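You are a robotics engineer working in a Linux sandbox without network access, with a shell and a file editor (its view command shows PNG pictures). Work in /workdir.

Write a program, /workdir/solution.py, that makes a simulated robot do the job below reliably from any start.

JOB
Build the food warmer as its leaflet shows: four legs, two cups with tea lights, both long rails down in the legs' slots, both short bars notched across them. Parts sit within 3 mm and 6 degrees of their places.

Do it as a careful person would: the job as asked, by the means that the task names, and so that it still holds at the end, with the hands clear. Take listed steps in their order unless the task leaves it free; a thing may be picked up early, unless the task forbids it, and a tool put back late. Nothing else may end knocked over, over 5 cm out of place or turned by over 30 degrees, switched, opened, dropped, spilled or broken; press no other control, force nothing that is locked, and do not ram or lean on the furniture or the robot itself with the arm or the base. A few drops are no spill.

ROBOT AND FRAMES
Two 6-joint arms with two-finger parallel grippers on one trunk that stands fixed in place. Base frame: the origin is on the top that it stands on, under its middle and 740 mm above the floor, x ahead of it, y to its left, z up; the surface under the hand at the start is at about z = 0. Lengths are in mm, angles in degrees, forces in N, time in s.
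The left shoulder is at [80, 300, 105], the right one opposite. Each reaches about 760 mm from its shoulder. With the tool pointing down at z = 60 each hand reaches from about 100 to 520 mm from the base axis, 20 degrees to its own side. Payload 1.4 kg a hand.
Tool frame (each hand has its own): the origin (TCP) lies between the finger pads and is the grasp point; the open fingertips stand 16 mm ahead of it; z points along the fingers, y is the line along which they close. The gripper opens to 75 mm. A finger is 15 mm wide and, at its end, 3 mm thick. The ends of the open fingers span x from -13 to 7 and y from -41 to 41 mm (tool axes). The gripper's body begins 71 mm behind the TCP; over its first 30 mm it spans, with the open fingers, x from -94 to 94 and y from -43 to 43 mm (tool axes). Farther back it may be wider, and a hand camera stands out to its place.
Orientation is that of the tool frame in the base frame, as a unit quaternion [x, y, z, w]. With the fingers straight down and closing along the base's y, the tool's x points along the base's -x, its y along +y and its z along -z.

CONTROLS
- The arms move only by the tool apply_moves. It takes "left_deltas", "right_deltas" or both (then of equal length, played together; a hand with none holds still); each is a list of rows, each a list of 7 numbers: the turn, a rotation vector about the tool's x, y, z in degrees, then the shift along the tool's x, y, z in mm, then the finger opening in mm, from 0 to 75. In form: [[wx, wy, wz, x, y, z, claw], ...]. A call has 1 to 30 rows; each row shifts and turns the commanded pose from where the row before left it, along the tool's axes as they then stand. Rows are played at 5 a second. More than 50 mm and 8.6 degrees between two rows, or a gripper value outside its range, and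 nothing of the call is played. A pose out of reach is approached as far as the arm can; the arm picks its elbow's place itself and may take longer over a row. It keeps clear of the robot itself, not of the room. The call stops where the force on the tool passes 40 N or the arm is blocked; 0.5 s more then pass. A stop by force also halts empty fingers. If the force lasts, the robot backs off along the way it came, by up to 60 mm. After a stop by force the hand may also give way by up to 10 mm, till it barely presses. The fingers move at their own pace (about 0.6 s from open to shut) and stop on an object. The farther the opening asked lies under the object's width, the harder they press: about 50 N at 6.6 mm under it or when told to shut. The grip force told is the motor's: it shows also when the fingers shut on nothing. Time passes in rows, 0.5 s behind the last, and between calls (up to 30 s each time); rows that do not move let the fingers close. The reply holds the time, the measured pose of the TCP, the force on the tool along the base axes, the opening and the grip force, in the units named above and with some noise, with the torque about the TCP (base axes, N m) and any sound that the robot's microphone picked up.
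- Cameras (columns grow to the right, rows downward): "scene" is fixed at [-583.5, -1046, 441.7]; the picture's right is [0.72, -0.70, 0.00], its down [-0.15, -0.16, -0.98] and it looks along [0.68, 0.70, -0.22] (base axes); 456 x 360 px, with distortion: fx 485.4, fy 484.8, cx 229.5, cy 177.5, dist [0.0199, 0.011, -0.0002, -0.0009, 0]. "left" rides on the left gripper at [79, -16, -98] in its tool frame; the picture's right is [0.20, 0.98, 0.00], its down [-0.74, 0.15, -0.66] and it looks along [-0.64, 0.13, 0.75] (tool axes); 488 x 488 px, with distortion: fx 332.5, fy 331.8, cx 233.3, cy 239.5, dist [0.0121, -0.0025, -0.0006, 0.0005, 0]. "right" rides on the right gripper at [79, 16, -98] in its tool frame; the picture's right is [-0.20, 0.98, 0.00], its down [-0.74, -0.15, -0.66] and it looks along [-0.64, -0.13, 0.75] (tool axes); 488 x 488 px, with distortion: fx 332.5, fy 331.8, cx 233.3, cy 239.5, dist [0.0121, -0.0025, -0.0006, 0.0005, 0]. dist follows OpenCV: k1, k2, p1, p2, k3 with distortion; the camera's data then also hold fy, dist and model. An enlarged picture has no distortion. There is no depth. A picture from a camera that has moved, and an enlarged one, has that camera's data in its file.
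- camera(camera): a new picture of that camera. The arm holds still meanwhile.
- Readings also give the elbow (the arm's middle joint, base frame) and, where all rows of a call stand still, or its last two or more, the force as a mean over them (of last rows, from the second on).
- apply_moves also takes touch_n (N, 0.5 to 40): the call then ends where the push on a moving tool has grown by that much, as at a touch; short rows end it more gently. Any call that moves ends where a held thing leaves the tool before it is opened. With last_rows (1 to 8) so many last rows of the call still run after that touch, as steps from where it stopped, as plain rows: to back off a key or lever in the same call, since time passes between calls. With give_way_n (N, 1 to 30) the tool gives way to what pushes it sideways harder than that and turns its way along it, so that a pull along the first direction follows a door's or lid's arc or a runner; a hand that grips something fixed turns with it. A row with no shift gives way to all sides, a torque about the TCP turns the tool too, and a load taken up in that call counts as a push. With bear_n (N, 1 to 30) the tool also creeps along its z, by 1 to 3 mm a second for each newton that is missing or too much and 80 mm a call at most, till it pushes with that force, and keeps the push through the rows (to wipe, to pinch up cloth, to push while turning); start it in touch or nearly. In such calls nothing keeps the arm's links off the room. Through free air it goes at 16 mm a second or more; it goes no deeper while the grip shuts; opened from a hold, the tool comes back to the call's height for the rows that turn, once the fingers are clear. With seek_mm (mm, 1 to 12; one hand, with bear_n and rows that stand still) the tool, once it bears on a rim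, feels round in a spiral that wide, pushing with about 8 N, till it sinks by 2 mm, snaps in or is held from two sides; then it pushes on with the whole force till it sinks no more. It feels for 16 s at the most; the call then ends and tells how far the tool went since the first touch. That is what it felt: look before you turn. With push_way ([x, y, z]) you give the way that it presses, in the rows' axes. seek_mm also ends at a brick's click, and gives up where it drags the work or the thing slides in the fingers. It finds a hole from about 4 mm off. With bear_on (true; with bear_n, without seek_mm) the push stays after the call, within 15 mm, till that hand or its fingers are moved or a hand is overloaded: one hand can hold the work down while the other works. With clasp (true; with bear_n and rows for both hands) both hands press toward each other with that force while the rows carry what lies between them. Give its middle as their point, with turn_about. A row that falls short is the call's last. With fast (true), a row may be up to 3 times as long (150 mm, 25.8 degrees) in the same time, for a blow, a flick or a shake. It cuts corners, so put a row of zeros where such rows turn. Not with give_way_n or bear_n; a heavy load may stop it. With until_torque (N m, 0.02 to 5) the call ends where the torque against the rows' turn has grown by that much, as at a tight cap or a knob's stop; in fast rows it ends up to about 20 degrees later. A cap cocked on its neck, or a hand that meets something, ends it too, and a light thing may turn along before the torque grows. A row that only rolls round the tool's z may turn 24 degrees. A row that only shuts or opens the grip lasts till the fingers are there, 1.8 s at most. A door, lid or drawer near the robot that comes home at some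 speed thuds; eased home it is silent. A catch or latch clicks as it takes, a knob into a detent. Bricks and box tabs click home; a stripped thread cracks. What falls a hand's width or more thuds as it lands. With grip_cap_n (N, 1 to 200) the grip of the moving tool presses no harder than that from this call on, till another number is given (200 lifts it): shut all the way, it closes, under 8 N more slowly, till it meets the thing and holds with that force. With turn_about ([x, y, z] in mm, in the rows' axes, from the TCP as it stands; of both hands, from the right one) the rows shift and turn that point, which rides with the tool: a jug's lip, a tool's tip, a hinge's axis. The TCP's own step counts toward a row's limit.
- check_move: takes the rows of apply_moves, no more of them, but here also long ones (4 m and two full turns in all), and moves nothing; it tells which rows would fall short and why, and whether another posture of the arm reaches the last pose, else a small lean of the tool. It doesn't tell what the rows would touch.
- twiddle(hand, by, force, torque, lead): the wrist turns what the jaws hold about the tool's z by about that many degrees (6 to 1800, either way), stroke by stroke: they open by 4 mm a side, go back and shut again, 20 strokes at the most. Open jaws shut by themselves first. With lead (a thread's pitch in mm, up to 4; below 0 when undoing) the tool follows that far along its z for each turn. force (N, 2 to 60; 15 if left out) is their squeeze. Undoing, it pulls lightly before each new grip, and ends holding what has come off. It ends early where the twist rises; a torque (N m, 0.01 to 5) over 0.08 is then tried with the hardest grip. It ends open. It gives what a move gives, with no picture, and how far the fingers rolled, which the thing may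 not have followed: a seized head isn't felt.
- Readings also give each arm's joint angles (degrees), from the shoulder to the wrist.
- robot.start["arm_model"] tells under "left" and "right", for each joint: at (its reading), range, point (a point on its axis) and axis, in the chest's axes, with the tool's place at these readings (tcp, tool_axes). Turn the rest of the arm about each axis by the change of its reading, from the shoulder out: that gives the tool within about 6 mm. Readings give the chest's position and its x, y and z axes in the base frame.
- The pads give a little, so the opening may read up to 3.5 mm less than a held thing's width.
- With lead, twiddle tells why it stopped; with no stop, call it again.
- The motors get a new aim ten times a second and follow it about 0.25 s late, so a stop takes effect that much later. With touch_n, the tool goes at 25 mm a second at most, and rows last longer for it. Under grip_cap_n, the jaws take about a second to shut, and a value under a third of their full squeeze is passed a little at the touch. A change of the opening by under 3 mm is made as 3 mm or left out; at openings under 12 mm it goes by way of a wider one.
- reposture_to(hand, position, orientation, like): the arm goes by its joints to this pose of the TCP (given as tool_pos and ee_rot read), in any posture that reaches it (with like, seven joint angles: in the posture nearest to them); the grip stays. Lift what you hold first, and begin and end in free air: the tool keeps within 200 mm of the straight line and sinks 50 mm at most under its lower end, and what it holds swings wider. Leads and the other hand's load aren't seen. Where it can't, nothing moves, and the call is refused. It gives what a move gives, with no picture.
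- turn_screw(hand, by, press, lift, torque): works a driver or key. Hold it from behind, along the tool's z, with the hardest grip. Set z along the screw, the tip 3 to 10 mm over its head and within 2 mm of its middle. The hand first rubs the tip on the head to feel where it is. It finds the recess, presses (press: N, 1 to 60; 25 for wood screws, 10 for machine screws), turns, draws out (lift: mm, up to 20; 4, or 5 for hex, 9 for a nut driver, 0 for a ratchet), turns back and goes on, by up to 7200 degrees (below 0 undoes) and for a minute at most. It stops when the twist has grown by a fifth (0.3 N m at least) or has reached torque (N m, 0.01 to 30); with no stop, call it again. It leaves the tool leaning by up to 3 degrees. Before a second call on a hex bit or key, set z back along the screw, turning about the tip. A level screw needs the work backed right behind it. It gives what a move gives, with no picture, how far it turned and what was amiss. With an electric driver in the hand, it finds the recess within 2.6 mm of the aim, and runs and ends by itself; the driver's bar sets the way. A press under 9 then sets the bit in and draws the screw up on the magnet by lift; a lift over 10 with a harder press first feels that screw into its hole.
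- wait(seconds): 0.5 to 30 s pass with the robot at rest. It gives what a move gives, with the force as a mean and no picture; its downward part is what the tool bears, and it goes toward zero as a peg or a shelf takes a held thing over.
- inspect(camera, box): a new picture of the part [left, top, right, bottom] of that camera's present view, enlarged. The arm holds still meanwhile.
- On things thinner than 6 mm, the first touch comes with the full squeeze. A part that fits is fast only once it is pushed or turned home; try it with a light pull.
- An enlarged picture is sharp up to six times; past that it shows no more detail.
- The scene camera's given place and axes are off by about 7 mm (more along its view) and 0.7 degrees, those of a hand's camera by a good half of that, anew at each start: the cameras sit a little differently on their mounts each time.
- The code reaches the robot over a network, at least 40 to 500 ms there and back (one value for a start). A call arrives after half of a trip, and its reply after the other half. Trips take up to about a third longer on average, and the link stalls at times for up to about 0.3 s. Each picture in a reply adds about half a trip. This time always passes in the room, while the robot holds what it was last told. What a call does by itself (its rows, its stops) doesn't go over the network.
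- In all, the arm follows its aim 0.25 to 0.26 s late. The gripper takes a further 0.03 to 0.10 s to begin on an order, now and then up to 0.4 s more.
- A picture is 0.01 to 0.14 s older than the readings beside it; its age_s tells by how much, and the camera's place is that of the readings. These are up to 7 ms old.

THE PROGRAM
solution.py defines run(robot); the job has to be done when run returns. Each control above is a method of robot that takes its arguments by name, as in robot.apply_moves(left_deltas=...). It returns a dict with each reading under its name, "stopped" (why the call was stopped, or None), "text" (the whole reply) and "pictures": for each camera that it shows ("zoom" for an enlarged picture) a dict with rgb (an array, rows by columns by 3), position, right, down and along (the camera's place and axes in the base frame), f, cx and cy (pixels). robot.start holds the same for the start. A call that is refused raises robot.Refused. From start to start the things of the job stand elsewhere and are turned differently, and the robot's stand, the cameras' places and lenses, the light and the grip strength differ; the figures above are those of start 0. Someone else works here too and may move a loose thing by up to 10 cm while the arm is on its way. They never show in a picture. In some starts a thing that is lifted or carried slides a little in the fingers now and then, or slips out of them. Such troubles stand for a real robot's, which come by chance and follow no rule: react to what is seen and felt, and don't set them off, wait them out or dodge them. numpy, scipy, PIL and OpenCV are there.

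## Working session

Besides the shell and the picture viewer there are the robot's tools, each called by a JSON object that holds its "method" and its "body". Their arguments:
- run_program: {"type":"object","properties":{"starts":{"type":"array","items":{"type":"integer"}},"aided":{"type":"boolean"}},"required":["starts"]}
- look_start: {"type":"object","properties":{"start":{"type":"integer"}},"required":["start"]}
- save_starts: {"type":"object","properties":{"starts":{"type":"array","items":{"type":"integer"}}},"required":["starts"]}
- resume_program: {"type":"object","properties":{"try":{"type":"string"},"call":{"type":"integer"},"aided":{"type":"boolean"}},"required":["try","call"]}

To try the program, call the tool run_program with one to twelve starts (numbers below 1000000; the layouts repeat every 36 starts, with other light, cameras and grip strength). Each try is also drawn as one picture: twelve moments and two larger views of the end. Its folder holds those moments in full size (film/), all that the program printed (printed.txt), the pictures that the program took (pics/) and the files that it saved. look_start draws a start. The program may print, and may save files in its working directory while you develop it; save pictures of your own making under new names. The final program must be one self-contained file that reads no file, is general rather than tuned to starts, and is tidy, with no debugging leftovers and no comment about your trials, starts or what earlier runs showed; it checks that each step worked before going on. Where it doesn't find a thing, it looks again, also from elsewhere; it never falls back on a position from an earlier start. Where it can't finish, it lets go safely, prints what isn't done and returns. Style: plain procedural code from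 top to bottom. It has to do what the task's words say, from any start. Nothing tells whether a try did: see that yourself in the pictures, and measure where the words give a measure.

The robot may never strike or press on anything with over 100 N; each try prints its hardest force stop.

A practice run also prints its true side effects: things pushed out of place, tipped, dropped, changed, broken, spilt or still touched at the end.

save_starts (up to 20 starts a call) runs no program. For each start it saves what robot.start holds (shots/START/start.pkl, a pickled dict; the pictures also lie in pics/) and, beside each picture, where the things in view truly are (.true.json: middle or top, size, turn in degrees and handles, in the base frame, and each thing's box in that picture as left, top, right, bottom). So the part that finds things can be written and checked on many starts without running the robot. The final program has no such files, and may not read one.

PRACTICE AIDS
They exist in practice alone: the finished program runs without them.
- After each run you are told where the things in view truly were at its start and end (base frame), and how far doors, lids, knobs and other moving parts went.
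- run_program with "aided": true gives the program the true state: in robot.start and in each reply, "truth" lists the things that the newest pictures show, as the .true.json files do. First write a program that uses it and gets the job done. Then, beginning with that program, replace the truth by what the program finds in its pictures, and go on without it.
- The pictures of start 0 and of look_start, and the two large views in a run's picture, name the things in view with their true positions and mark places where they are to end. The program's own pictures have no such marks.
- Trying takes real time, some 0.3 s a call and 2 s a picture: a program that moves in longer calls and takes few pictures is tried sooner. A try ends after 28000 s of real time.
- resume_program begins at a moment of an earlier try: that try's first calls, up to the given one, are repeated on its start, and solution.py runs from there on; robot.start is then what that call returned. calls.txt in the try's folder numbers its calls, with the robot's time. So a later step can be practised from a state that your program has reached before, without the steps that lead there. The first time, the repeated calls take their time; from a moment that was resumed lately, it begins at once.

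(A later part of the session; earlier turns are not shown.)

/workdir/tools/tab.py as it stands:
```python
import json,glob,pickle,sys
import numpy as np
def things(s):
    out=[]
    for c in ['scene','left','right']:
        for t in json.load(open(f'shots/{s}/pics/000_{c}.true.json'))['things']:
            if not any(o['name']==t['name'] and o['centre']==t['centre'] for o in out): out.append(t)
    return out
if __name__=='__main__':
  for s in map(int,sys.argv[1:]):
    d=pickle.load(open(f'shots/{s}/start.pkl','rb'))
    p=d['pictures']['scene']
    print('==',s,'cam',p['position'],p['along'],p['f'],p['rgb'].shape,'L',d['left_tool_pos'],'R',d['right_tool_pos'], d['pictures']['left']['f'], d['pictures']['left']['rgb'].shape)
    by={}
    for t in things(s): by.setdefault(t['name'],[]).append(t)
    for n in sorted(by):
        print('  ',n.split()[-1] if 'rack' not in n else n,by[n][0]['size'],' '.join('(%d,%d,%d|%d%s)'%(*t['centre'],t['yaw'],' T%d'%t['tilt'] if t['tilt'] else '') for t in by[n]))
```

```bash
cd /workdir; python tools/tab.py $(seq 8 39) | cut -c1-200
```

```text
== 8 cam [ -742.4 -1290.5   811.6] [ 0.6166  0.6899 -0.3793] 485.4 (360, 456, 3) L [399.0, 292.1, 115.1] R [400.6, -292.8, 122.4] 332.5 (488, 488, 3)
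   bar rack [80.0, 160.0, 18.0] (360,-246,9|-86)
   base [224.0, 160.0, 35.0] (355,7,18|-91)
   leg rack [112.0, 112.0, 28.0] (339,236,14|-93)
   rail [224.0, 6.0, 24.0] (235,-206,12|-91) (420,-242,20|-86)
   cup [47.0, 47.0, 20.0] (477,298,10|-22) (370,396,10|-32)
   bar [160.0, 6.0, 24.0] (209,81,12|77) (127,-74,12|75)
   leg [18.0, 18.0, 88.0] (309,269,52|-93) (373,266,52|-3) (305,205,52|-3) (369,202,52|-93)
   light [38.0, 38.0, 24.0] (178,336,12|-88) (190,-75,12|-3)
   leaflet [420.0, 193.0, 265.0] (583,-315,133|-90)
== 9 cam [-633.2  895.1  476.4] [ 0.6925 -0.6673 -0.2742] 485.4 (360, 456, 3) L [398.0, 292.4, 114.6] R [401.0, -291.9, 122.7] 332.5 (488, 488, 3)
   base [224.0, 160.0, 35.0] (226,129,18|-114)
   leg rack [112.0, 112.0, 28.0] (323,387,14|-80)
   rail [224.0, 6.0, 24.0] (493,56,12|172) (161,-119,12|-2)
   cup [47.0, 47.0, 20.0] (520,234,10|-30) (440,144,10|-157)
   bar [160.0, 6.0, 24.0] (235,-57,12|-163) (355,-159,20|-101)
   leg [18.0, 18.0, 88.0] (286,413,52|-80) (350,424,52|10) (297,350,52|10) (360,361,52|-80)
   post [14.0, 14.0, 191.0] (435,-445,104|-90)
   light [38.0, 38.0, 24.0] (426,263,12|85) (194,358,12|-168)
   nozzle [36.0, 36.0, 92.0] (311,-386,28|-90 T90)
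== 10 cam [-323.4 -795.5  396.8] [ 0.645   0.7172 -0.264 ] 417.4 (360, 456, 3) L [400.3, 291.5, 128.0] R [400.2, -292.4, 122.8] 332.5 (488, 488, 3)
   bar rack [80.0, 160.0, 18.0] (332,-225,9|-66)
   base [224.0, 160.0, 35.0] (367,36,18|169)
   leg rack [112.0, 112.0, 28.0] (356,220,14|-85)
   rail [224.0, 6.0, 24.0] (350,-216,20|-66) (386,-200,20|-66)
   cup [47.0, 47.0, 20.0] (254,238,10|-174) (404,329,10|160)
   bar [160.0, 6.0, 24.0] (161,-81,12|-74) (174,-257,12|-95)
   leg [18.0, 18.0, 88.0] (321,249,52|-85) (385,254,52|5) (327,185,52|5) (391,191,52|-85)
   light [38.0, 38.0, 24.0] (178,139,12|-46) (265,340,12|-73)
   leaflet [420.0, 193.0, 265.0] (579,-291,133|-91)
== 11 cam [-431.3 -550.2  390.1] [ 0.726   0.6457 -0.2367] 443.0 (360, 456, 3) L [156.9, 536.5, 124.1] R [389.0, -219.7, 122.7] 332.5 (488, 488, 3)
   base [224.0, 160.0, 35.0] (388,237,18|-3)
   rail [224.0, 6.0, 24.0] (287,109,12|-8) (403,-58,20|-94)
   cradle [48.0, 79.0, 27.0] (321,-285,14|-90)
   cup [47.0, 47.0, 20.0] (168,409,10|-71) (117,524,10|-163)
   bar [160.0, 6.0, 24.0] (93,35,12|-70) (324,-52,20|-94)
   leg [18.0, 18.0, 88.0] (319,460,52|-109) (380,438,52|-19) (298,399,52|-19) (358,378,52|-109)
   post [14.0, 14.0, 191.0] (435,-345,104|-90)
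   light [38.0, 38.0, 24.0] (464,491,12|151) (210,202,12|42)
   nozzle [36.0, 36.0, 92.0] (311,-286,28|-90 T90)
== 12 cam [-615.9  792.7  711.2] [ 0.6384 -0.6282 -0.4447] 485.4 (360, 456, 3) L [399.1, 291.9, 120.5] R [400.6, -293.4, 121.9] 332.5 (488, 488, 3)
   bar rack [80.0, 160.0, 18.0] (232,-243,9|-80)
   base [224.0, 160.0, 35.0] (280,49,18|-96)
   leg rack [112.0, 112.0, 28.0] (407,245,14|-96)
   rail [224.0, 6.0, 24.0] (394,-271,12|-100) (291,-233,20|-80)
   cup [47.0, 47.0, 20.0] (291,265,10|-128) (518,-5,10|-166)
   bar [160.0, 6.0, 24.0] (173,-254,20|-80) (213,-247,20|-80)
   leg [18.0, 18.0, 88.0] (379,281,52|-96) (443,274,52|-6) (372,217,52|-6) (436,210,52|-96)
   light [38.0, 38.0, 24.0] (320,362,12|-26) (527,110,12|19)
   leaflet [420.0, 193.0, 265.0] (582,-293,133|-89)
== 13 cam [-572.2  790.   494.3] [ 0.6658 -0.6836 -0.299 ] 485.4 (360, 456, 3) L [399.6, 292.8, 114.4] R [399.5, -293.0, 122.1] 332.5 (488, 488, 3)
   bar rack [80.0, 160.0, 18.0] (286,-309,9|-84)
   base [224.0, 160.0, 35.0] (299,-49,18|-110)
   leg rack [112.0, 112.0, 28.0] (381,229,14|-64)
   rail [224.0, 6.0, 24.0] (163,-132,12|-92) (399,-353,12|-91)
   cup [47.0, 47.0, 20.0] (64,-143,10|-99)
   bar [160.0, 6.0, 24.0] (226,-315,20|-84) (266,-311,20|-84)
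   leg [18.0, 18.0, 88.0] (338,244,52|-64) (396,271,52|26) (366,186,52|26) (423,214,52|-64)
   post [14.0, 14.0, 191.0] (385,-595,104|-90)
   light [38.0, 38.0, 24.0] (72,148,12|25) (502,124,12|84)
   leaflet [420.0, 193.0, 265.0] (533,-365,133|-90)
== 14 cam [-366.4 -731.1  482.5] [ 0.7189  0.6072 -0.3383] 452.9 (360, 456, 3) L [398.4, 292.6, 115.2] R [400.2, -293.1, 122.0] 332.5 (488, 488, 3)
   bar rack [80.0, 160.0, 18.0] (345,-265,9|-94)
   base [224.0, 160.0, 35.0] (308,11,18|-90)
   leg rack [112.0, 112.0, 28.0] (401,209,14|-97)
   rail [224.0, 6.0, 24.0] (365,-266,20|-94) (449,-245,7|-104 T112)
   cup [47.0, 47.0, 20.0] (168,193,10|-108)
   bar [160.0, 6.0, 24.0] (162,-195,12|106) (325,-263,20|-94)
   leg [18.0, 18.0, 88.0] (373,245,52|-97) (436,237,52|-7) (365,181,52|-7) (429,174,52|-97)
   light [38.0, 38.0, 24.0] (248,223,12|179) (150,67,12|46)
   leaflet [420.0, 193.0, 265.0] (583,-315,133|-90)
   nozzle [36.0, 36.0, 92.0] (311,-486,28|-90 T90)
== 15 cam [-416.8 -609.6 1048.9] [ 0.5624  0.467  -0.6823] 485.4 (360, 456, 3) L [399.4, 291.8, 115.6] R [400.4, -291.9, 122.4] 332.5 (488, 488, 3)
   base [224.0, 160.0, 35.0] (342,130,18|-90)
   leg rack [112.0, 112.0, 28.0] (412,338,14|-86)
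   rail [224.0, 6.0, 24.0] (301,-255,12|-1) (454,-35,12|-92)
   cup [47.0, 47.0, 20.0] (303,317,10|64) (546,119,10|-38)
   bar [160.0, 6.0, 24.0] (180,138,12|126) (179,-51,12|115)
   leg [18.0, 18.0, 88.0] (378,367,52|-86) (442,372,52|4) (382,304,52|4) (446,308,52|-86)
   post [14.0, 14.0, 191.0] (435,-445,104|-90)
   light [38.0, 38.0, 24.0] (204,250,12|178) (189,397,12|-99)
   nozzle [36.0, 36.0, 92.0] (311,-386,28|-90 T90)
== 16 cam [-701.6 1084.8  827.3] [ 0.6237 -0.6523 -0.4307] 485.4 (360, 456, 3) L [400.0, 292.5, 118.3] R [399.7, -292.3, 123.1] 332.5 (488, 488, 3)
   bar rack [80.0, 160.0, 18.0] (351,-244,9|-89)
   base [224.0, 160.0, 35.0] (234,11,18|92)
   leg rack [112.0, 112.0, 28.0] (414,281,14|-106)
   rail [224.0, 6.0, 24.0] (371,-244,20|-89) (500,-49,12|-12)
   cup [47.0, 47.0, 20.0] (499,157,10|-61) (518,43,10|-120)
   bar [160.0, 6.0, 24.0] (291,-244,20|-89) (331,-244,20|-89)
   leg [18.0, 18.0, 88.0] (392,320,52|-106) (453,303,52|-16) (375,259,52|-16) (436,242,52|-106)
   light [38.0, 38.0, 24.0] (241,270,12|-112) (368,166,12|-59)
   leaflet [420.0, 193.0, 265.0] (583,-315,133|-90)
== 17 cam [  61.8 -905.3  392.9] [ 0.3292  0.8934 -0.3057] 439.5 (360, 456, 3) L [397.8, 291.6, 122.0] R [397.6, -292.8, 126.6] 332.5 (488, 488, 3)
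   bar rack [80.0, 160.0, 18.0] (333,-223,9|-118)
   base [224.0, 160.0, 35.0] (458,44,18|-3)
   leg rack [112.0, 112.0, 28.0] (397,269,14|-99)
   rail [224.0, 6.0, 24.0] (350,-233,20|-118) (385,-252,20|-118)
   cup [47.0, 47.0, 20.0] (180,-117,10|66)
   bar [160.0, 6.0, 24.0] (280,-195,20|-118) (299,105,12|-99)
   leg [18.0, 18.0, 88.0] (371,306,52|-99) (434,296,52|-9) (361,242,52|-9) (424,232,52|-99)
   light [38.0, 38.0, 24.0] (563,214,12|-77) (191,44,12|6)
   leaflet [420.0, 193.0, 265.0] (583,-315,133|-90)
   nozzle [36.0, 36.0, 92.0] (311,-486,28|-90 T90)
== 18 cam [  62.3 -140.9 1060.3] [ 0.2828  0.047  -0.958 ] 415.2 (360, 456, 3) L [398.1, 291.9, 116.5] R [399.3, -292.8, 122.4] 332.5 (488, 488, 3)
   bar rack [80.0, 160.0, 18.0] (334,-248,9|-85)
   base [224.0, 160.0, 35.0] (424,50,18|-172)
   leg rack [112.0, 112.0, 28.0] (467,230,14|-79)
   rail [224.0, 6.0, 24.0] (354,-246,20|-85) (394,-243,20|-85)
   cup [47.0, 47.0, 20.0] (320,343,10|59) (113,-30,10|-7)
   bar [160.0, 6.0, 24.0] (446,-223,12|94) (200,-238,12|-95)
   leg [18.0, 18.0, 88.0] (430,255,52|-79) (493,267,52|11) (442,193,52|11) (505,205,52|-79)
   light [38.0, 38.0, 24.0] (313,256,12|78) (251,128,12|-88)
   leaflet [420.0, 193.0, 265.0] (583,-315,133|-90)
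== 19 cam [ -847.1 -1236.4   758.9] [ 0.6833  0.6513 -0.3301] 485.4 (360, 456, 3) L [398.9, 292.4, 115.4] R [400.4, -291.8, 122.6] 332.5 (488, 488, 3)
   bar rack [80.0, 160.0, 18.0] (381,-268,9|-80)
   base [224.0, 160.0, 35.0] (377,51,18|2)
   leg rack [112.0, 112.0, 28.0] (399,273,14|-83)
   rail [224.0, 6.0, 24.0] (401,-265,20|-80) (436,-236,20|-79)
   cup [47.0, 47.0, 20.0] (159,297,10|35) (293,358,10|-86)
   bar [160.0, 6.0, 24.0] (210,8,12|-91) (361,-272,20|-80)
   leg [18.0, 18.0, 88.0] (363,301,52|-83) (427,309,52|7) (371,238,52|7) (434,245,52|-83)
   light [38.0, 38.0, 24.0] (152,137,12|-13) (253,271,12|-170)
   leaflet [420.0, 193.0, 265.0] (583,-315,133|-90)
== 20 cam [-166.2 -974.6  472.5] [ 0.41    0.8749 -0.2577] 485.4 (360, 456, 3) L [156.6, 536.7, 124.1] R [389.1, -219.1, 123.2] 332.5 (488, 488, 3)
   base [224.0, 160.0, 35.0] (390,267,18|-6)
   rail [224.0, 6.0, 24.0] (181,79,12|-173) (499,142,12|-6)
   cradle [48.0, 79.0, 27.0] (321,-285,14|-90)
   cup [47.0, 47.0, 20.0] (280,561,10|-34)
   rod [14.0, 14.0, 127.0] (435,-395,72|-90)
   bar [160.0, 6.0, 24.0] (308,-40,20|-95) (348,-43,20|-95)
   leg [18.0, 18.0, 88.0] (293,472,52|-94) (357,468,52|-4) (289,408,52|-4) (353,404,52|-94)
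   post [14.0, 14.0, 191.0] (435,-345,104|-90)
   light [38.0, 38.0, 24.0] (198,199,12|-165) (172,454,12|85)
   nozzle [36.0, 36.0, 92.0] (311,-286,28|-90 T90)
== 21 cam [ 103.8 -856.1  357.1] [ 0.1979  0.9433 -0.2665] 387.6 (360, 456, 3) L [398.8, 292.2, 115.2] R [400.8, -293.0, 122.5] 332.5 (488, 488, 3)
   base [224.0, 160.0, 35.0] (286,132,18|-159)
   leg rack [112.0, 112.0, 28.0] (534,217,14|-62)
   rail [224.0, 6.0, 24.0] (452,-39,12|89) (414,-216,17|-84 T3)
   cradle [48.0, 79.0, 27.0] (321,-385,14|-90)
   cup [47.0, 47.0, 20.0] (415,417,10|-110)
   bar [160.0, 6.0, 24.0] (169,-73,12|-129) (325,-133,20|-83)
   leg [18.0, 18.0, 88.0] (491,231,52|-62) (548,260,52|28) (520,174,52|28) (577,204,52|-62)
   post [14.0, 14.0, 191.0] (435,-445,104|-90)
   light [38.0, 38.0, 24.0] (373,346,12|158) (224,300,12|167)
   nozzle [36.0, 36.0, 92.0] (311,-386,28|-90 T90)
== 22 cam [-1052.6  1908.   1103.9] [ 0.5326 -0.718  -0.4481] 485.4 (360, 456, 3) L [399.9, 291.6, 121.0] R [398.6, -293.9, 125.1] 332.5 (488, 488, 3)
   base [224.0, 160.0, 35.0] (349,382,18|172)
   rail [224.0, 6.0, 24.0] (341,147,20|-110) (379,133,20|-110)
   cup [47.0, 47.0, 20.0] (172,313,10|23) (97,705,10|-101)
   rod [14.0, 14.0, 127.0] (385,-245,72|-90)
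   bar [160.0, 6.0, 24.0] (75,122,12|138) (304,160,20|-110)
   leg [18.0, 18.0, 88.0] (246,644,52|-76) (308,659,52|14) (262,582,52|14) (324,597,52|-76)
   post [14.0, 14.0, 191.0] (385,-295,103|-90) (385,-195,104|-90)
   light [38.0, 38.0, 24.0] (83,561,12|-152) (110,444,12|7)
== 23 cam [-236.3 -669.   463.8] [ 0.6873  0.6178 -0.3821] 393.5 (360, 456, 3) L [395.9, 292.4, 119.0] R [399.4, -292.4, 123.0] 332.5 (488, 488, 3)
   bar rack [80.0, 160.0, 18.0] (342,-235,9|-90)
   base [224.0, 160.0, 35.0] (358,37,18|-2)
   leg rack [112.0, 112.0, 28.0] (399,244,14|-61)
   rail [224.0, 6.0, 24.0] (154,-203,12|105) (402,-235,20|-90)
   cup [47.0, 47.0, 20.0] (554,145,10|-161) (136,186,10|175)
   bar [160.0, 6.0, 24.0] (449,-317,12|-97) (322,-235,20|-90)
   leg [18.0, 18.0, 88.0] (356,256,52|-61) (411,287,52|29) (387,200,52|29) (443,231,52|-61)
   light [38.0, 38.0, 24.0] (262,238,12|172) (194,120,12|28)
   leaflet [420.0, 193.0, 265.0] (583,-315,133|-90)
== 24 cam [-394.8 -992.7  490.6] [ 0.6032  0.7555 -0.2556] 485.4 (360, 456, 3) L [399.9, 291.9, 124.9] R [400.9, -293.9, 122.4] 332.5 (488, 488, 3)
   base [224.0, 160.0, 35.0] (463,161,18|-179)
   leg rack [112.0, 112.0, 28.0] (443,346,14|-85)
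   rail [224.0, 6.0, 24.0] (347,-111,20|-106) (442,-83,12|82)
   cup [47.0, 47.0, 20.0] (168,328,10|61) (253,157,10|37)
   bar [160.0, 6.0, 24.0] (222,49,12|9) (164,-43,12|133)
   leg [18.0, 18.0, 88.0] (408,375,52|-85) (472,381,52|5) (414,311,52|5) (478,317,52|-85)
   post [14.0, 14.0, 191.0] (435,-445,104|-90)
   light [38.0, 38.0, 24.0] (276,430,12|-95) (168,443,12|139)
   nozzle [36.0, 36.0, 92.0] (311,-386,28|-90 T90)
== 25 cam [-535.2  834.7  520.3] [ 0.6897 -0.6423 -0.3342] 485.4 (360, 456, 3) L [399.0, 291.4, 114.8] R [399.4, -292.1, 122.6] 332.5 (488, 488, 3)
   bar rack [80.0, 160.0, 18.0] (341,-242,9|-91)
   base [224.0, 160.0, 35.0] (342,30,18|-90)
   leg rack [112.0, 112.0, 28.0] (359,254,14|-85)
   rail [224.0, 6.0, 24.0] (169,-160,12|86) (401,-243,20|-91)
   cup [47.0, 47.0, 20.0] (188,339,10|-132) (515,276,10|43)
   bar [160.0, 6.0, 24.0] (454,-268,12|99) (321,-241,20|-91)
   leg [18.0, 18.0, 88.0] (324,283,52|-85) (387,289,52|5) (330,219,52|5) (393,225,52|-85)
   light [38.0, 38.0, 24.0] (144,152,12|39) (478,88,12|74)
   leaflet [420.0, 193.0, 265.0] (583,-315,133|-90)
== 26 cam [-359.  1507.   616.5] [ 0.3535 -0.8814 -0.3132] 485.4 (360, 456, 3) L [399.8, 292.2, 111.4] R [400.1, -292.7, 121.8] 332.5 (488, 488, 3)
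   base [224.0, 160.0, 35.0] (519,130,18|9)
   leg rack [112.0, 112.0, 28.0] (418,369,14|-72)
   rail [224.0, 6.0, 24.0] (354,120,12|102) (460,-153,12|-92)
   cup [47.0, 47.0, 20.0] (283,352,10|-20) (168,382,10|-145)
   bar [160.0, 6.0, 24.0] (141,-209,12|-91) (188,32,12|-13)
   leg [18.0, 18.0, 88.0] (378,390,52|-72) (439,409,52|18) (398,329,52|17) (458,349,52|-72)
   post [14.0, 14.0, 191.0] (435,-445,104|-90)
   light [38.0, 38.0, 24.0] (245,159,12|93) (205,240,12|172)
   nozzle [36.0, 36.0, 92.0] (311,-386,28|-90 T90)
== 27 cam [ -497.9 -1033.5   688. ] [ 0.616   0.6897 -0.3808] 485.4 (360, 456, 3) L [399.3, 291.7, 115.6] R [399.1, -292.6, 122.7] 332.5 (488, 488, 3)
   bar rack [80.0, 160.0, 18.0] (342,-235,9|-90)
   base [224.0, 160.0, 35.0] (400,52,18|0)
   leg rack [112.0, 112.0, 28.0] (466,247,14|-116)
   rail [224.0, 6.0, 24.0] (362,-235,20|-90) (140,-141,12|-99)
   cup [47.0, 47.0, 20.0] (306,346,10|-48) (331,250,10|3)
   bar [160.0, 6.0, 24.0] (282,-235,20|-90) (462,-260,12|88)
   leg [18.0, 18.0, 88.0] (451,290,52|-116) (509,262,52|-26) (423,232,52|-26) (481,204,52|-116)
   light [38.0, 38.0, 24.0] (201,333,12|-106) (187,155,12|104)
   leaflet [420.0, 193.0, 265.0] (583,-315,133|-90)
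== 28 cam [   8.6 -895.9  415.1] [ 0.387   0.8491 -0.3595] 446.7 (360, 456, 3) L [400.7, 292.5, 108.9] R [398.7, -293.0, 133.7] 332.5 (488, 488, 3)
   bar rack [80.0, 160.0, 18.0] (337,-257,9|-86)
   base [224.0, 160.0, 35.0] (368,42,18|-91)
   leg rack [112.0, 112.0, 28.0] (478,259,14|-93)
   rail [224.0, 6.0, 24.0] (357,-256,20|-86) (416,-275,20|-104)
   cradle [48.0, 79.0, 27.0] (321,-485,14|-90)
   cup [47.0, 47.0, 20.0] (521,89,10|62)
   bar [160.0, 6.0, 24.0] (277,-261,20|-86) (131,-272,12|92)
   leg [18.0, 18.0, 88.0] (448,293,52|-93) (512,289,52|-3) (445,229,52|-3) (508,225,52|-93)
   light [38.0, 38.0, 24.0] (207,-91,12|-7)
   leaflet [420.0, 193.0, 265.0] (583,-315,133|-90)
   nozzle [36.0, 36.0, 92.0] (311,-486,28|-90 T90)
== 29 cam [ 126.6 -968.5  317.3] [ 0.2477  0.9452 -0.2126] 439.1 (360, 456, 3) L [398.2, 292.3, 115.0] R [399.4, -292.4, 121.8] 332.5 (488, 488, 3)
   bar rack [80.0, 160.0, 18.0] (333,-247,9|-109)
   base [224.0, 160.0, 35.0] (391,34,18|-96)
   leg rack [112.0, 112.0, 28.0] (359,281,14|-88)
   rail [224.0, 6.0, 24.0] (194,-191,12|-86) (445,-277,12|103)
   cup [47.0, 47.0, 20.0] (563,135,10|-107) (203,7,10|-55)
   bar [160.0, 6.0, 24.0] (277,-228,20|-109) (314,-240,20|-109)
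   leg [18.0, 18.0, 88.0] (326,312,52|-88) (390,314,52|2) (328,248,52|2) (392,250,52|-88)
   light [38.0, 38.0, 24.0] (216,368,12|-165) (194,112,12|-43)
   leaflet [420.0, 193.0, 265.0] (584,-351,133|-90)
== 30 cam [-160.8  272.4 1056.8] [ 0.4043 -0.0912 -0.9101] 485.4 (360, 456, 3) L [400.2, 291.2, 119.3] R [388.8, -219.0, 125.4] 332.5 (488, 488, 3)
   base [224.0, 160.0, 35.0] (367,277,18|-6)
   rail [224.0, 6.0, 24.0] (390,-4,20|-109) (427,-17,20|-109)
   cradle [48.0, 79.0, 27.0] (321,-285,14|-90)
   cup [47.0, 47.0, 20.0] (279,501,10|-42) (150,138,10|-36)
   bar [160.0, 6.0, 24.0] (165,3,12|-22) (352,10,20|-109)
   leg [18.0, 18.0, 88.0] (366,476,52|-89) (430,477,52|1) (367,412,52|1) (431,413,52|-89)
   post [14.0, 14.0, 191.0] (435,-345,104|-90)
   light [38.0, 38.0, 24.0] (80,467,12|20) (204,517,12|73)
   nozzle [36.0, 36.0, 92.0] (311,-286,28|-90 T90)
== 31 cam [-319.9 -629.9  504.5] [ 0.6098  0.7048 -0.3625] 391.2 (360, 456, 3) L [195.5, 627.9, 108.7] R [399.8, -292.5, 122.8] 332.5 (488, 488, 3)
   base [224.0, 160.0, 35.0] (295,169,18|-6)
   rail [224.0, 6.0, 24.0] (327,-65,20|-93) (382,-186,12|-109)
   cup [47.0, 47.0, 20.0] (-10,456,10|-127) (460,226,10|179)
   rod [14.0, 14.0, 127.0] (385,-445,72|-90)
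   bar [160.0, 6.0, 24.0] (111,45,12|75) (180,-60,12|93)
   leg [18.0, 18.0, 88.0] (417,361,52|-56) (470,397,52|34) (452,308,52|34) (506,344,52|-56)
   post [14.0, 14.0, 191.0] (385,-395,104|-90)
   light [38.0, 38.0, 24.0] (276,349,12|-115) (242,408,12|90)
   nozzle [36.0, 36.0, 92.0] (261,-336,28|-90 T90)
== 32 cam [-595.6 1238.5  445.4] [ 0.6464 -0.7089 -0.2822] 485.4 (360, 456, 3) L [187.0, 627.2, 114.7] R [310.6, -293.2, 128.4] 332.5 (488, 488, 3)
   base [224.0, 160.0, 35.0] (319,422,18|-106)
   rail [224.0, 6.0, 24.0] (383,143,20|-108) (141,181,12|84)
   clip [59.0, 14.0, 28.0] (237,-220,14|-90)
   handle [96.0, 22.0, 32.0] (342,-205,16|-90)
   cup [47.0, 47.0, 20.0] (125,409,10|82) (501,375,10|28)
   bar [160.0, 6.0, 24.0] (307,167,20|-108) (345,155,20|-108)
   leg [18.0, 18.0, 88.0] (295,676,52|-66) (353,702,52|24) (321,618,52|24) (379,644,52|-66)
   post [14.0, 14.0, 191.0] (435,-245,104|-90)
   light [38.0, 38.0, 24.0] (34,502,12|31) (134,694,12|73)
== 33 cam [-141.6 -770.7  490.1] [ 0.563   0.739  -0.3702] 394.9 (360, 456, 3) L [398.3, 292.6, 116.0] R [399.4, -293.2, 122.7] 332.5 (488, 488, 3)
   bar rack [80.0, 160.0, 18.0] (345,-176,9|-103)
   base [224.0, 160.0, 35.0] (350,80,18|-5)
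   leg rack [112.0, 112.0, 28.0] (370,255,14|-108)
   rail [224.0, 6.0, 24.0] (364,-181,20|-103) (403,-190,20|-103)
   cup [47.0, 47.0, 20.0] (484,215,10|92) (573,71,10|-42)
   bar [160.0, 6.0, 24.0] (462,-129,12|-89) (177,-100,12|-70)
   leg [18.0, 18.0, 88.0] (349,295,52|-108) (410,276,52|-18) (330,234,52|-18) (391,215,52|-108)
   light [38.0, 38.0, 24.0] (208,263,12|73) (185,357,12|76)
   leaflet [420.0, 193.0, 265.0] (583,-315,133|-90)
== 34 cam [ -311.5 -1021.3   473.6] [ 0.5088  0.82   -0.2621] 485.4 (360, 456, 3) L [399.4, 293.2, 116.0] R [399.5, -293.3, 122.4] 332.5 (488, 488, 3)
   base [224.0, 160.0, 35.0] (342,130,18|-90)
   leg rack [112.0, 112.0, 28.0] (422,366,14|-75)
   rail [224.0, 6.0, 24.0] (362,-135,20|-90) (443,-40,12|89)
   cup [47.0, 47.0, 20.0] (233,302,10|109) (569,149,10|140)
   bar [160.0, 6.0, 24.0] (172,-150,12|107) (136,69,12|7)
   leg [18.0, 18.0, 88.0] (383,388,52|-75) (445,405,52|15) (400,326,52|16) (462,343,52|-75)
   post [14.0, 14.0, 191.0] (435,-445,104|-90)
   light [38.0, 38.0, 24.0] (156,297,12|-101) (200,425,12|140)
   nozzle [36.0, 36.0, 92.0] (311,-386,28|-90 T90)
== 35 cam [ -603.2 -1055.7   543.8] [ 0.6814  0.6811 -0.2681] 485.4 (360, 456, 3) L [398.3, 291.8, 114.0] R [399.8, -292.9, 122.1] 332.5 (488, 488, 3)
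   bar rack [80.0, 160.0, 18.0] (333,-245,9|-95)
   base [224.0, 160.0, 35.0] (323,3,18|166)
   leg rack [112.0, 112.0, 28.0] (412,232,14|-67)
   rail [224.0, 6.0, 24.0] (353,-247,20|-95) (448,-257,12|-100)
   cup [47.0, 47.0, 20.0] (438,369,10|-145)
   bar [160.0, 6.0, 24.0] (127,-183,12|88) (244,-156,12|-16)
   leg [18.0, 18.0, 88.0] (370,248,52|-67) (429,274,52|23) (396,190,52|23) (454,215,52|-67)
   light [38.0, 38.0, 24.0] (274,160,12|36) (174,194,12|-17)
   leaflet [420.0, 193.0, 265.0] (583,-315,133|-90)
   nozzle [36.0, 36.0, 92.0] (311,-486,28|-90 T90)
== 36 cam [-795.2 1169.1  856.2] [ 0.5962 -0.6848 -0.419 ] 485.4 (360, 456, 3) L [400.2, 292.0, 116.0] R [399.1, -293.1, 122.5] 332.5 (488, 488, 3)
   bar rack [80.0, 160.0, 18.0] (370,-273,9|-91)
   base [224.0, 160.0, 35.0] (347,20,18|-80)
   leg rack [112.0, 112.0, 28.0] (447,254,14|-104)
   rail [224.0, 6.0, 24.0] (233,-299,12|-96) (520,27,12|-79)
   cup [47.0, 47.0, 20.0] (305,284,10|53) (207,-82,10|89)
   bar [160.0, 6.0, 24.0] (139,-109,12|-102) (350,-273,20|-91)
   leg [18.0, 18.0, 88.0] (424,292,52|-104) (486,277,52|-14) (409,230,52|-14) (471,215,52|-104)
   light [38.0, 38.0, 24.0] (156,156,12|61) (317,365,12|96)
   leaflet [420.0, 193.0, 265.0] (583,-315,133|-90)
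== 37 cam [   9.2 -892.   321.3] [ 0.4377  0.8737 -0.2122] 474.0 (360, 456, 3) L [399.5, 291.6, 115.7] R [399.0, -293.0, 122.7] 332.5 (488, 488, 3)
   bar rack [80.0, 160.0, 18.0] (388,-195,9|-89)
   base [224.0, 160.0, 35.0] (420,4,18|178)
   leg rack [112.0, 112.0, 28.0] (513,180,14|-104)
   rail [224.0, 6.0, 24.0] (175,-209,12|89) (377,-286,17|-96 T3)
   cup [47.0, 47.0, 20.0] (350,148,10|147)
   bar [160.0, 6.0, 24.0] (328,-196,20|-89) (229,-60,12|103)
   leg [18.0, 18.0, 88.0] (489,219,52|-104) (551,203,52|-14) (474,157,52|-14) (536,141,52|-104)
   light [38.0, 38.0, 24.0] (411,343,12|-10) (310,270,12|6)
   leaflet [420.0, 193.0, 265.0] (583,-315,133|-90)
   nozzle [36.0, 36.0, 92.0] (311,-486,28|-90 T90)
== 38 cam [-107.9 -238.9 1398.6] [ 0.2782  0.1581 -0.9474] 485.4 (360, 456, 3) L [400.3, 291.2, 125.1] R [399.9, -292.9, 121.8] 332.5 (488, 488, 3)
   base [224.0, 160.0, 35.0] (226,141,18|5)
   leg rack [112.0, 112.0, 28.0] (404,323,14|-77)
   rail [224.0, 6.0, 24.0] (193,8,12|-7) (451,129,12|132)
   cradle [48.0, 79.0, 27.0] (321,-385,14|-90)
   cup [47.0, 47.0, 20.0] (218,365,10|154) (508,441,10|57)
   bar [160.0, 6.0, 24.0] (200,-153,20|-101) (394,-54,12|81)
   leg [18.0, 18.0, 88.0] (366,347,52|-77) (428,361,52|13) (380,285,52|13) (442,299,52|-77)
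   post [14.0, 14.0, 191.0] (435,-445,104|-90)
   light [38.0, 38.0, 24.0] (147,415,12|-94)
   nozzle [36.0, 36.0, 92.0] (311,-386,28|-90 T90)
== 39 cam [-968.7 1017.7  842.3] [ 0.6924 -0.604  -0.3947] 485.4 (360, 456, 3) L [398.9, 292.9, 117.2] R [400.7, -292.5, 124.0] 332.5 (488, 488, 3)
   bar rack [80.0, 160.0, 18.0] (354,-220,9|-110)
   base [224.0, 160.0, 35.0] (316,23,18|-89)
   leg rack [112.0, 112.0, 28.0] (444,226,14|-107)
   rail [224.0, 6.0, 24.0] (373,-227,20|-110) (410,-240,20|-110)
   cup [47.0, 47.0, 20.0] (308,222,10|-44) (475,2,10|111)
   bar [160.0, 6.0, 24.0] (113,-136,12|-90) (242,-353,12|30)
   leg [18.0, 18.0, 88.0] (423,266,52|-107) (484,247,52|-17) (404,205,52|-17) (466,186,52|-107)
   light [38.0, 38.0, 24.0] (331,312,12|-158) (115,31,12|-59)
   leaflet [420.0, 193.0, 265.0] (583,-315,133|-90)
```

```bash
cd /workdir; cat > tools/mont.py <<'E'
import sys,cv2,numpy as np
def mont(files,out,cols=4,scale=1.0,label=True):
    ims=[]
    for f in files:
        im=cv2.imread(f) if isinstance(f,str) else f
        if scale!=1: im=cv2.resize(im,None,fx=scale,fy=scale,interpolation=cv2.INTER_AREA if scale<1 else cv2.INTER_CUBIC)
        im=im.copy()
        if label and isinstance(f,str): cv2.putText(im,'/'.join(f.split('/')[-3:])[-40:],(3,12),0,0.4,(0,255,255),1)
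        ims.append(im)
    h=max(i.shape[0] for i in ims); w=max(i.shape[1] for i in ims)
    rows=(len(ims)+cols-1)//cols
    M=np.zeros((rows*h,cols*w,3),np.uint8)
    for k,i in enumerate(ims): M[k//cols*h:k//cols*h+i.shape[0],k%cols*w:k%cols*w+i.shape[1]]=i
    cv2.imwrite(out,M)
if __name__=='__main__':
    mont(sys.argv[4:],sys.argv[1],int(sys.argv[2]),float(sys.argv[3]))
E
python - <<'E'
import sys,pickle,cv2
sys.path.insert(0,'tools')
from mont import mont
for k in range(3):
    ims=[]
    for s in range(12*k,12*k+12):
        im=pickle.load(open(f'shots/{s}/start.pkl','rb'))['pictures']['scene']['rgb'][:,:,::-1].copy()
        cv2.putText(im,str(s),(3,18),0,0.7,(0,255,255),2); ims.append(im)
    mont(ims,f'pics/scenes{k}.png',4)
E
```

```text
(no output)
```

View /workdir/pics/scenes0.png

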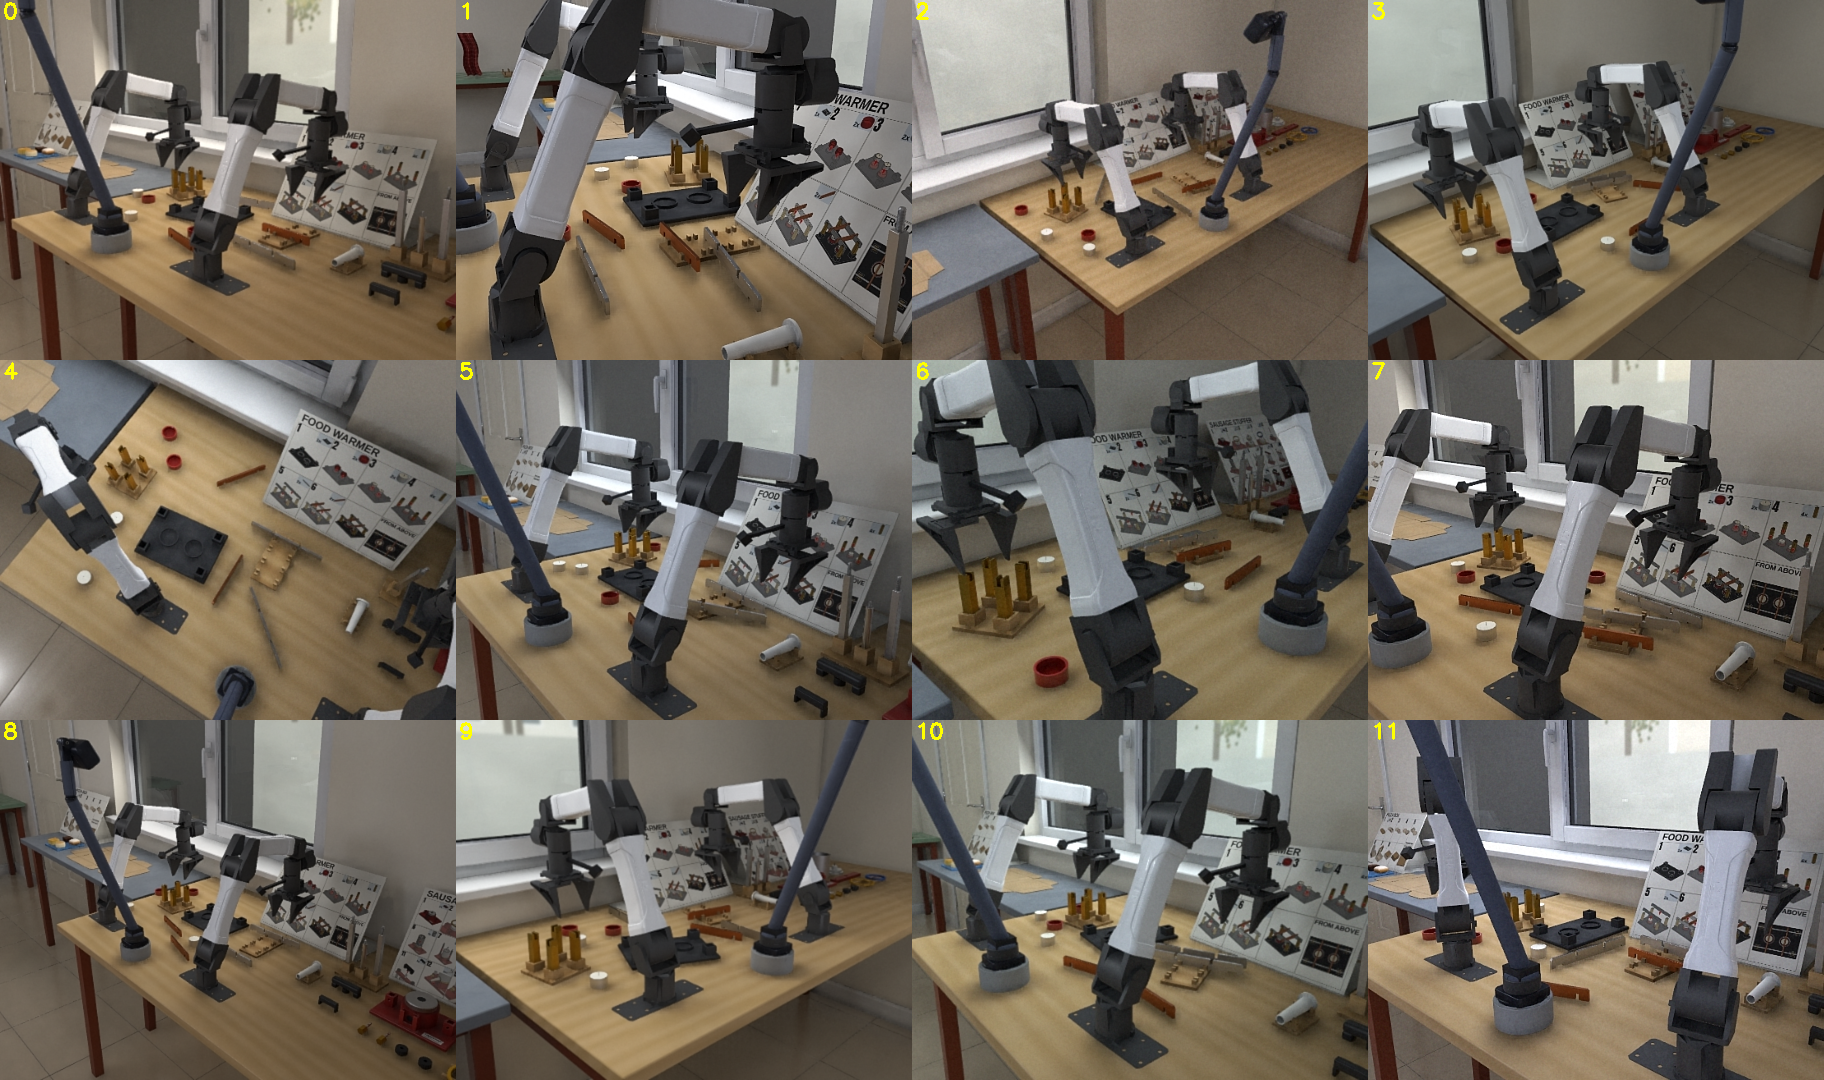

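View /workdir/pics/scenes1.png

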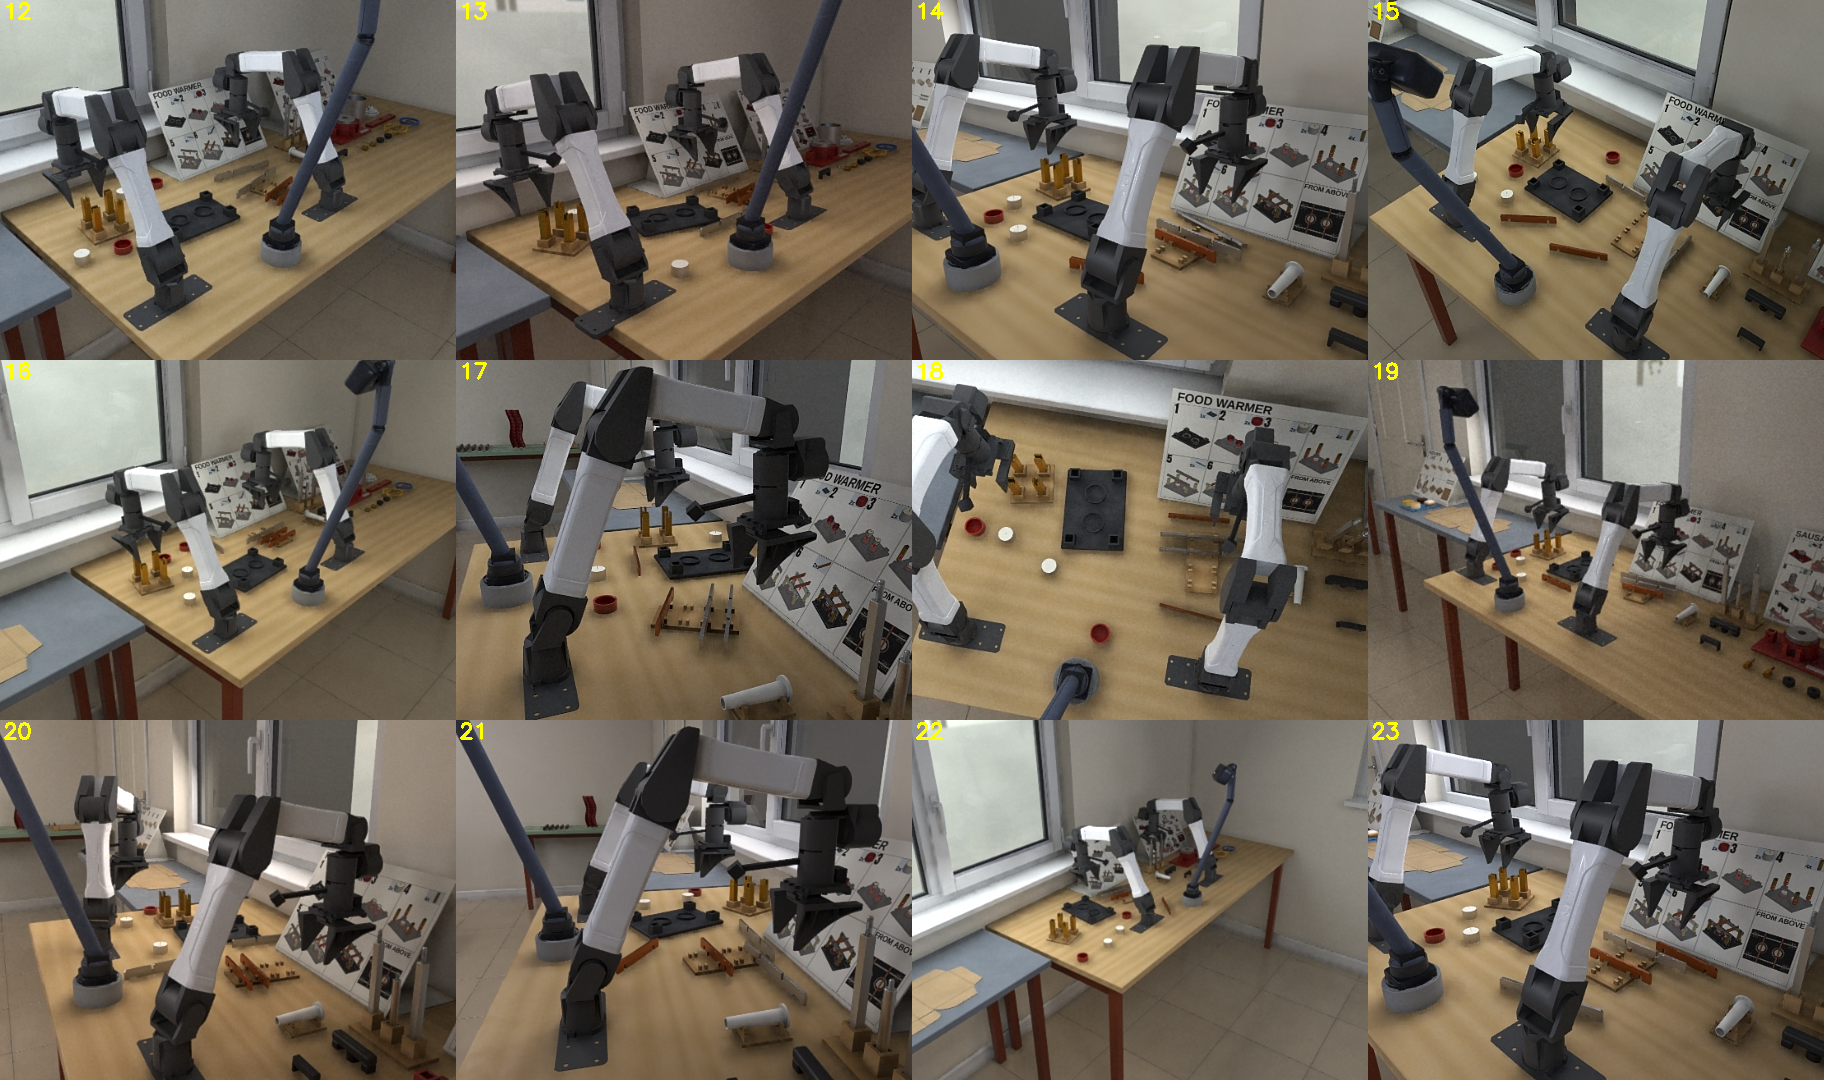

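View /workdir/pics/scenes2.png

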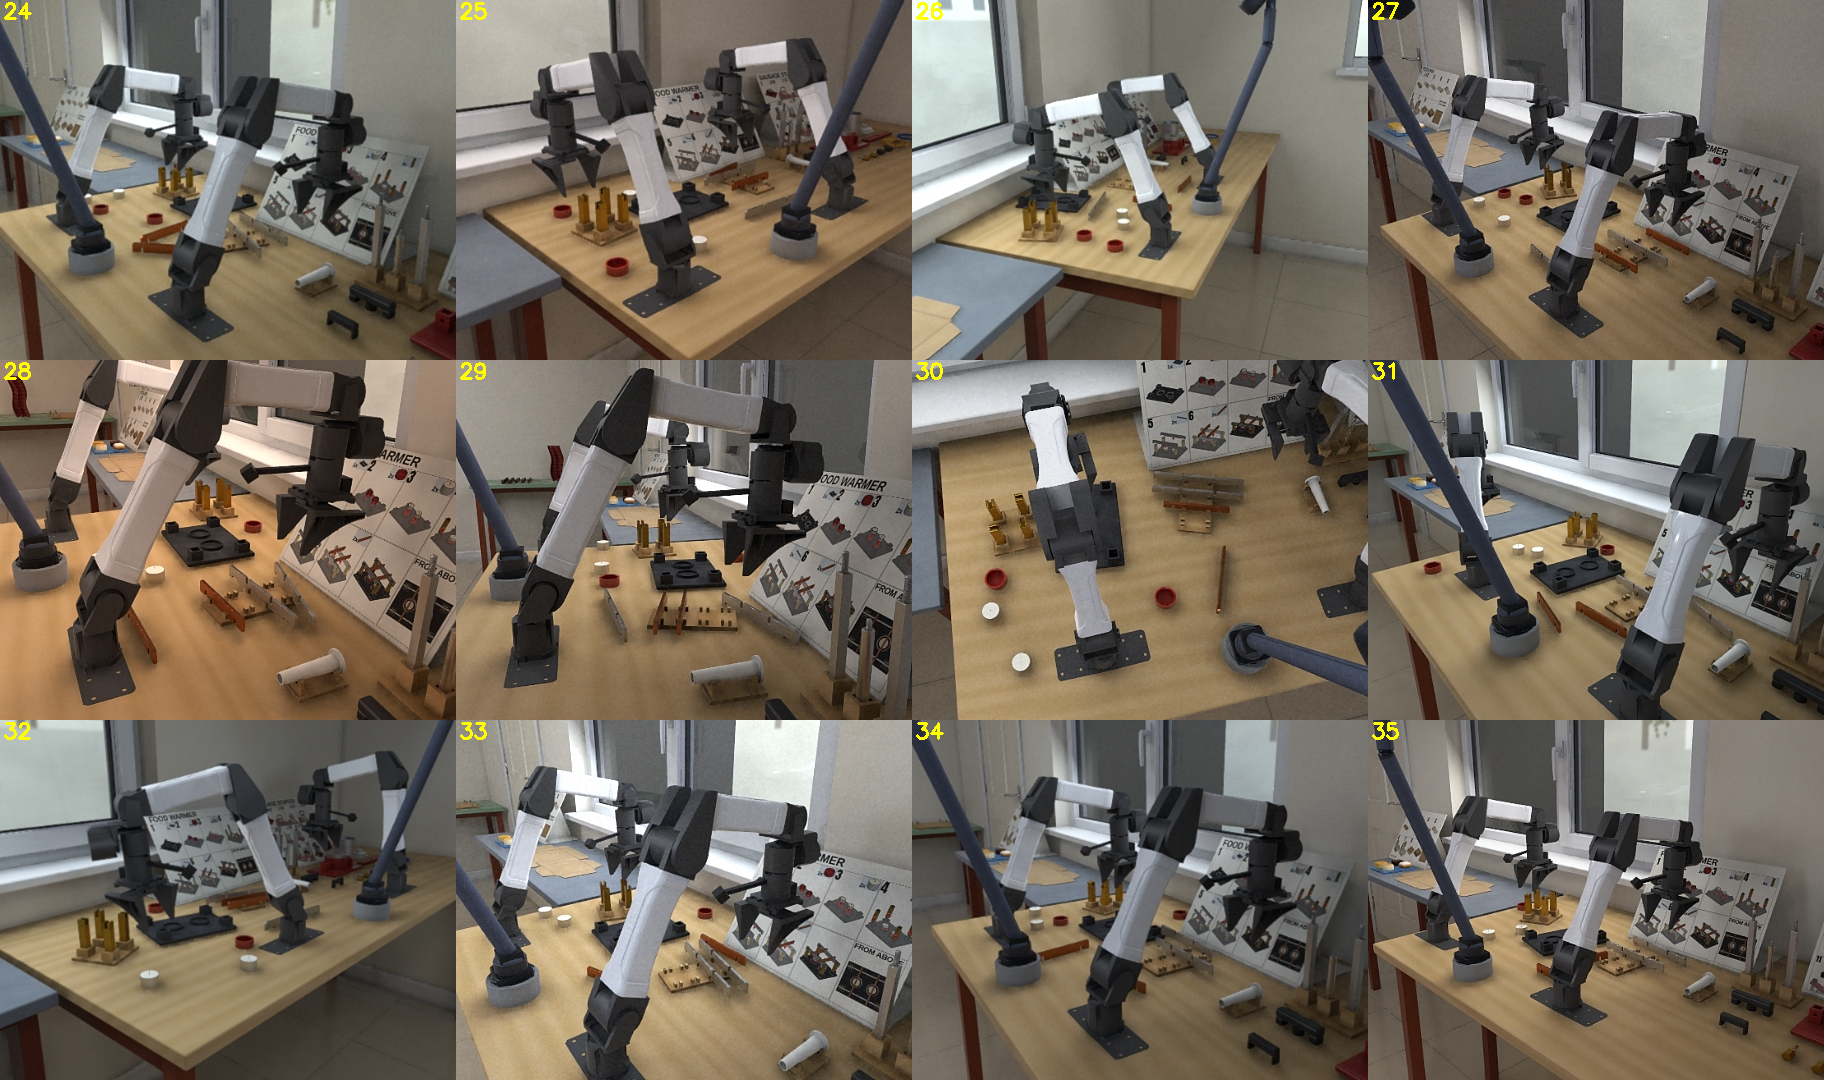

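```bash
cd /workdir; cat > solution.py <<'E'
import numpy as np
def run(robot):
    r=robot.inspect(camera='scene',box=[255,40,456,215])
    print(r['text']); print({k:(v.shape if k=='rgb' else v) for k,v in r['pictures']['zoom'].items()})
    robot.inspect(camera='scene',box=[265,50,355,140])
    robot.inspect(camera='scene',box=[345,70,456,160])
    robot.inspect(camera='scene',box=[260,100,350,185])
    robot.inspect(camera='scene',box=[335,130,425,215])
    robot.inspect(camera='scene',box=[130,140,230,230])
    robot.inspect(camera='scene',box=[90,70,170,150])
    robot.inspect(camera='scene',box=[220,160,330,260])
E
```

```text
(no output)
```

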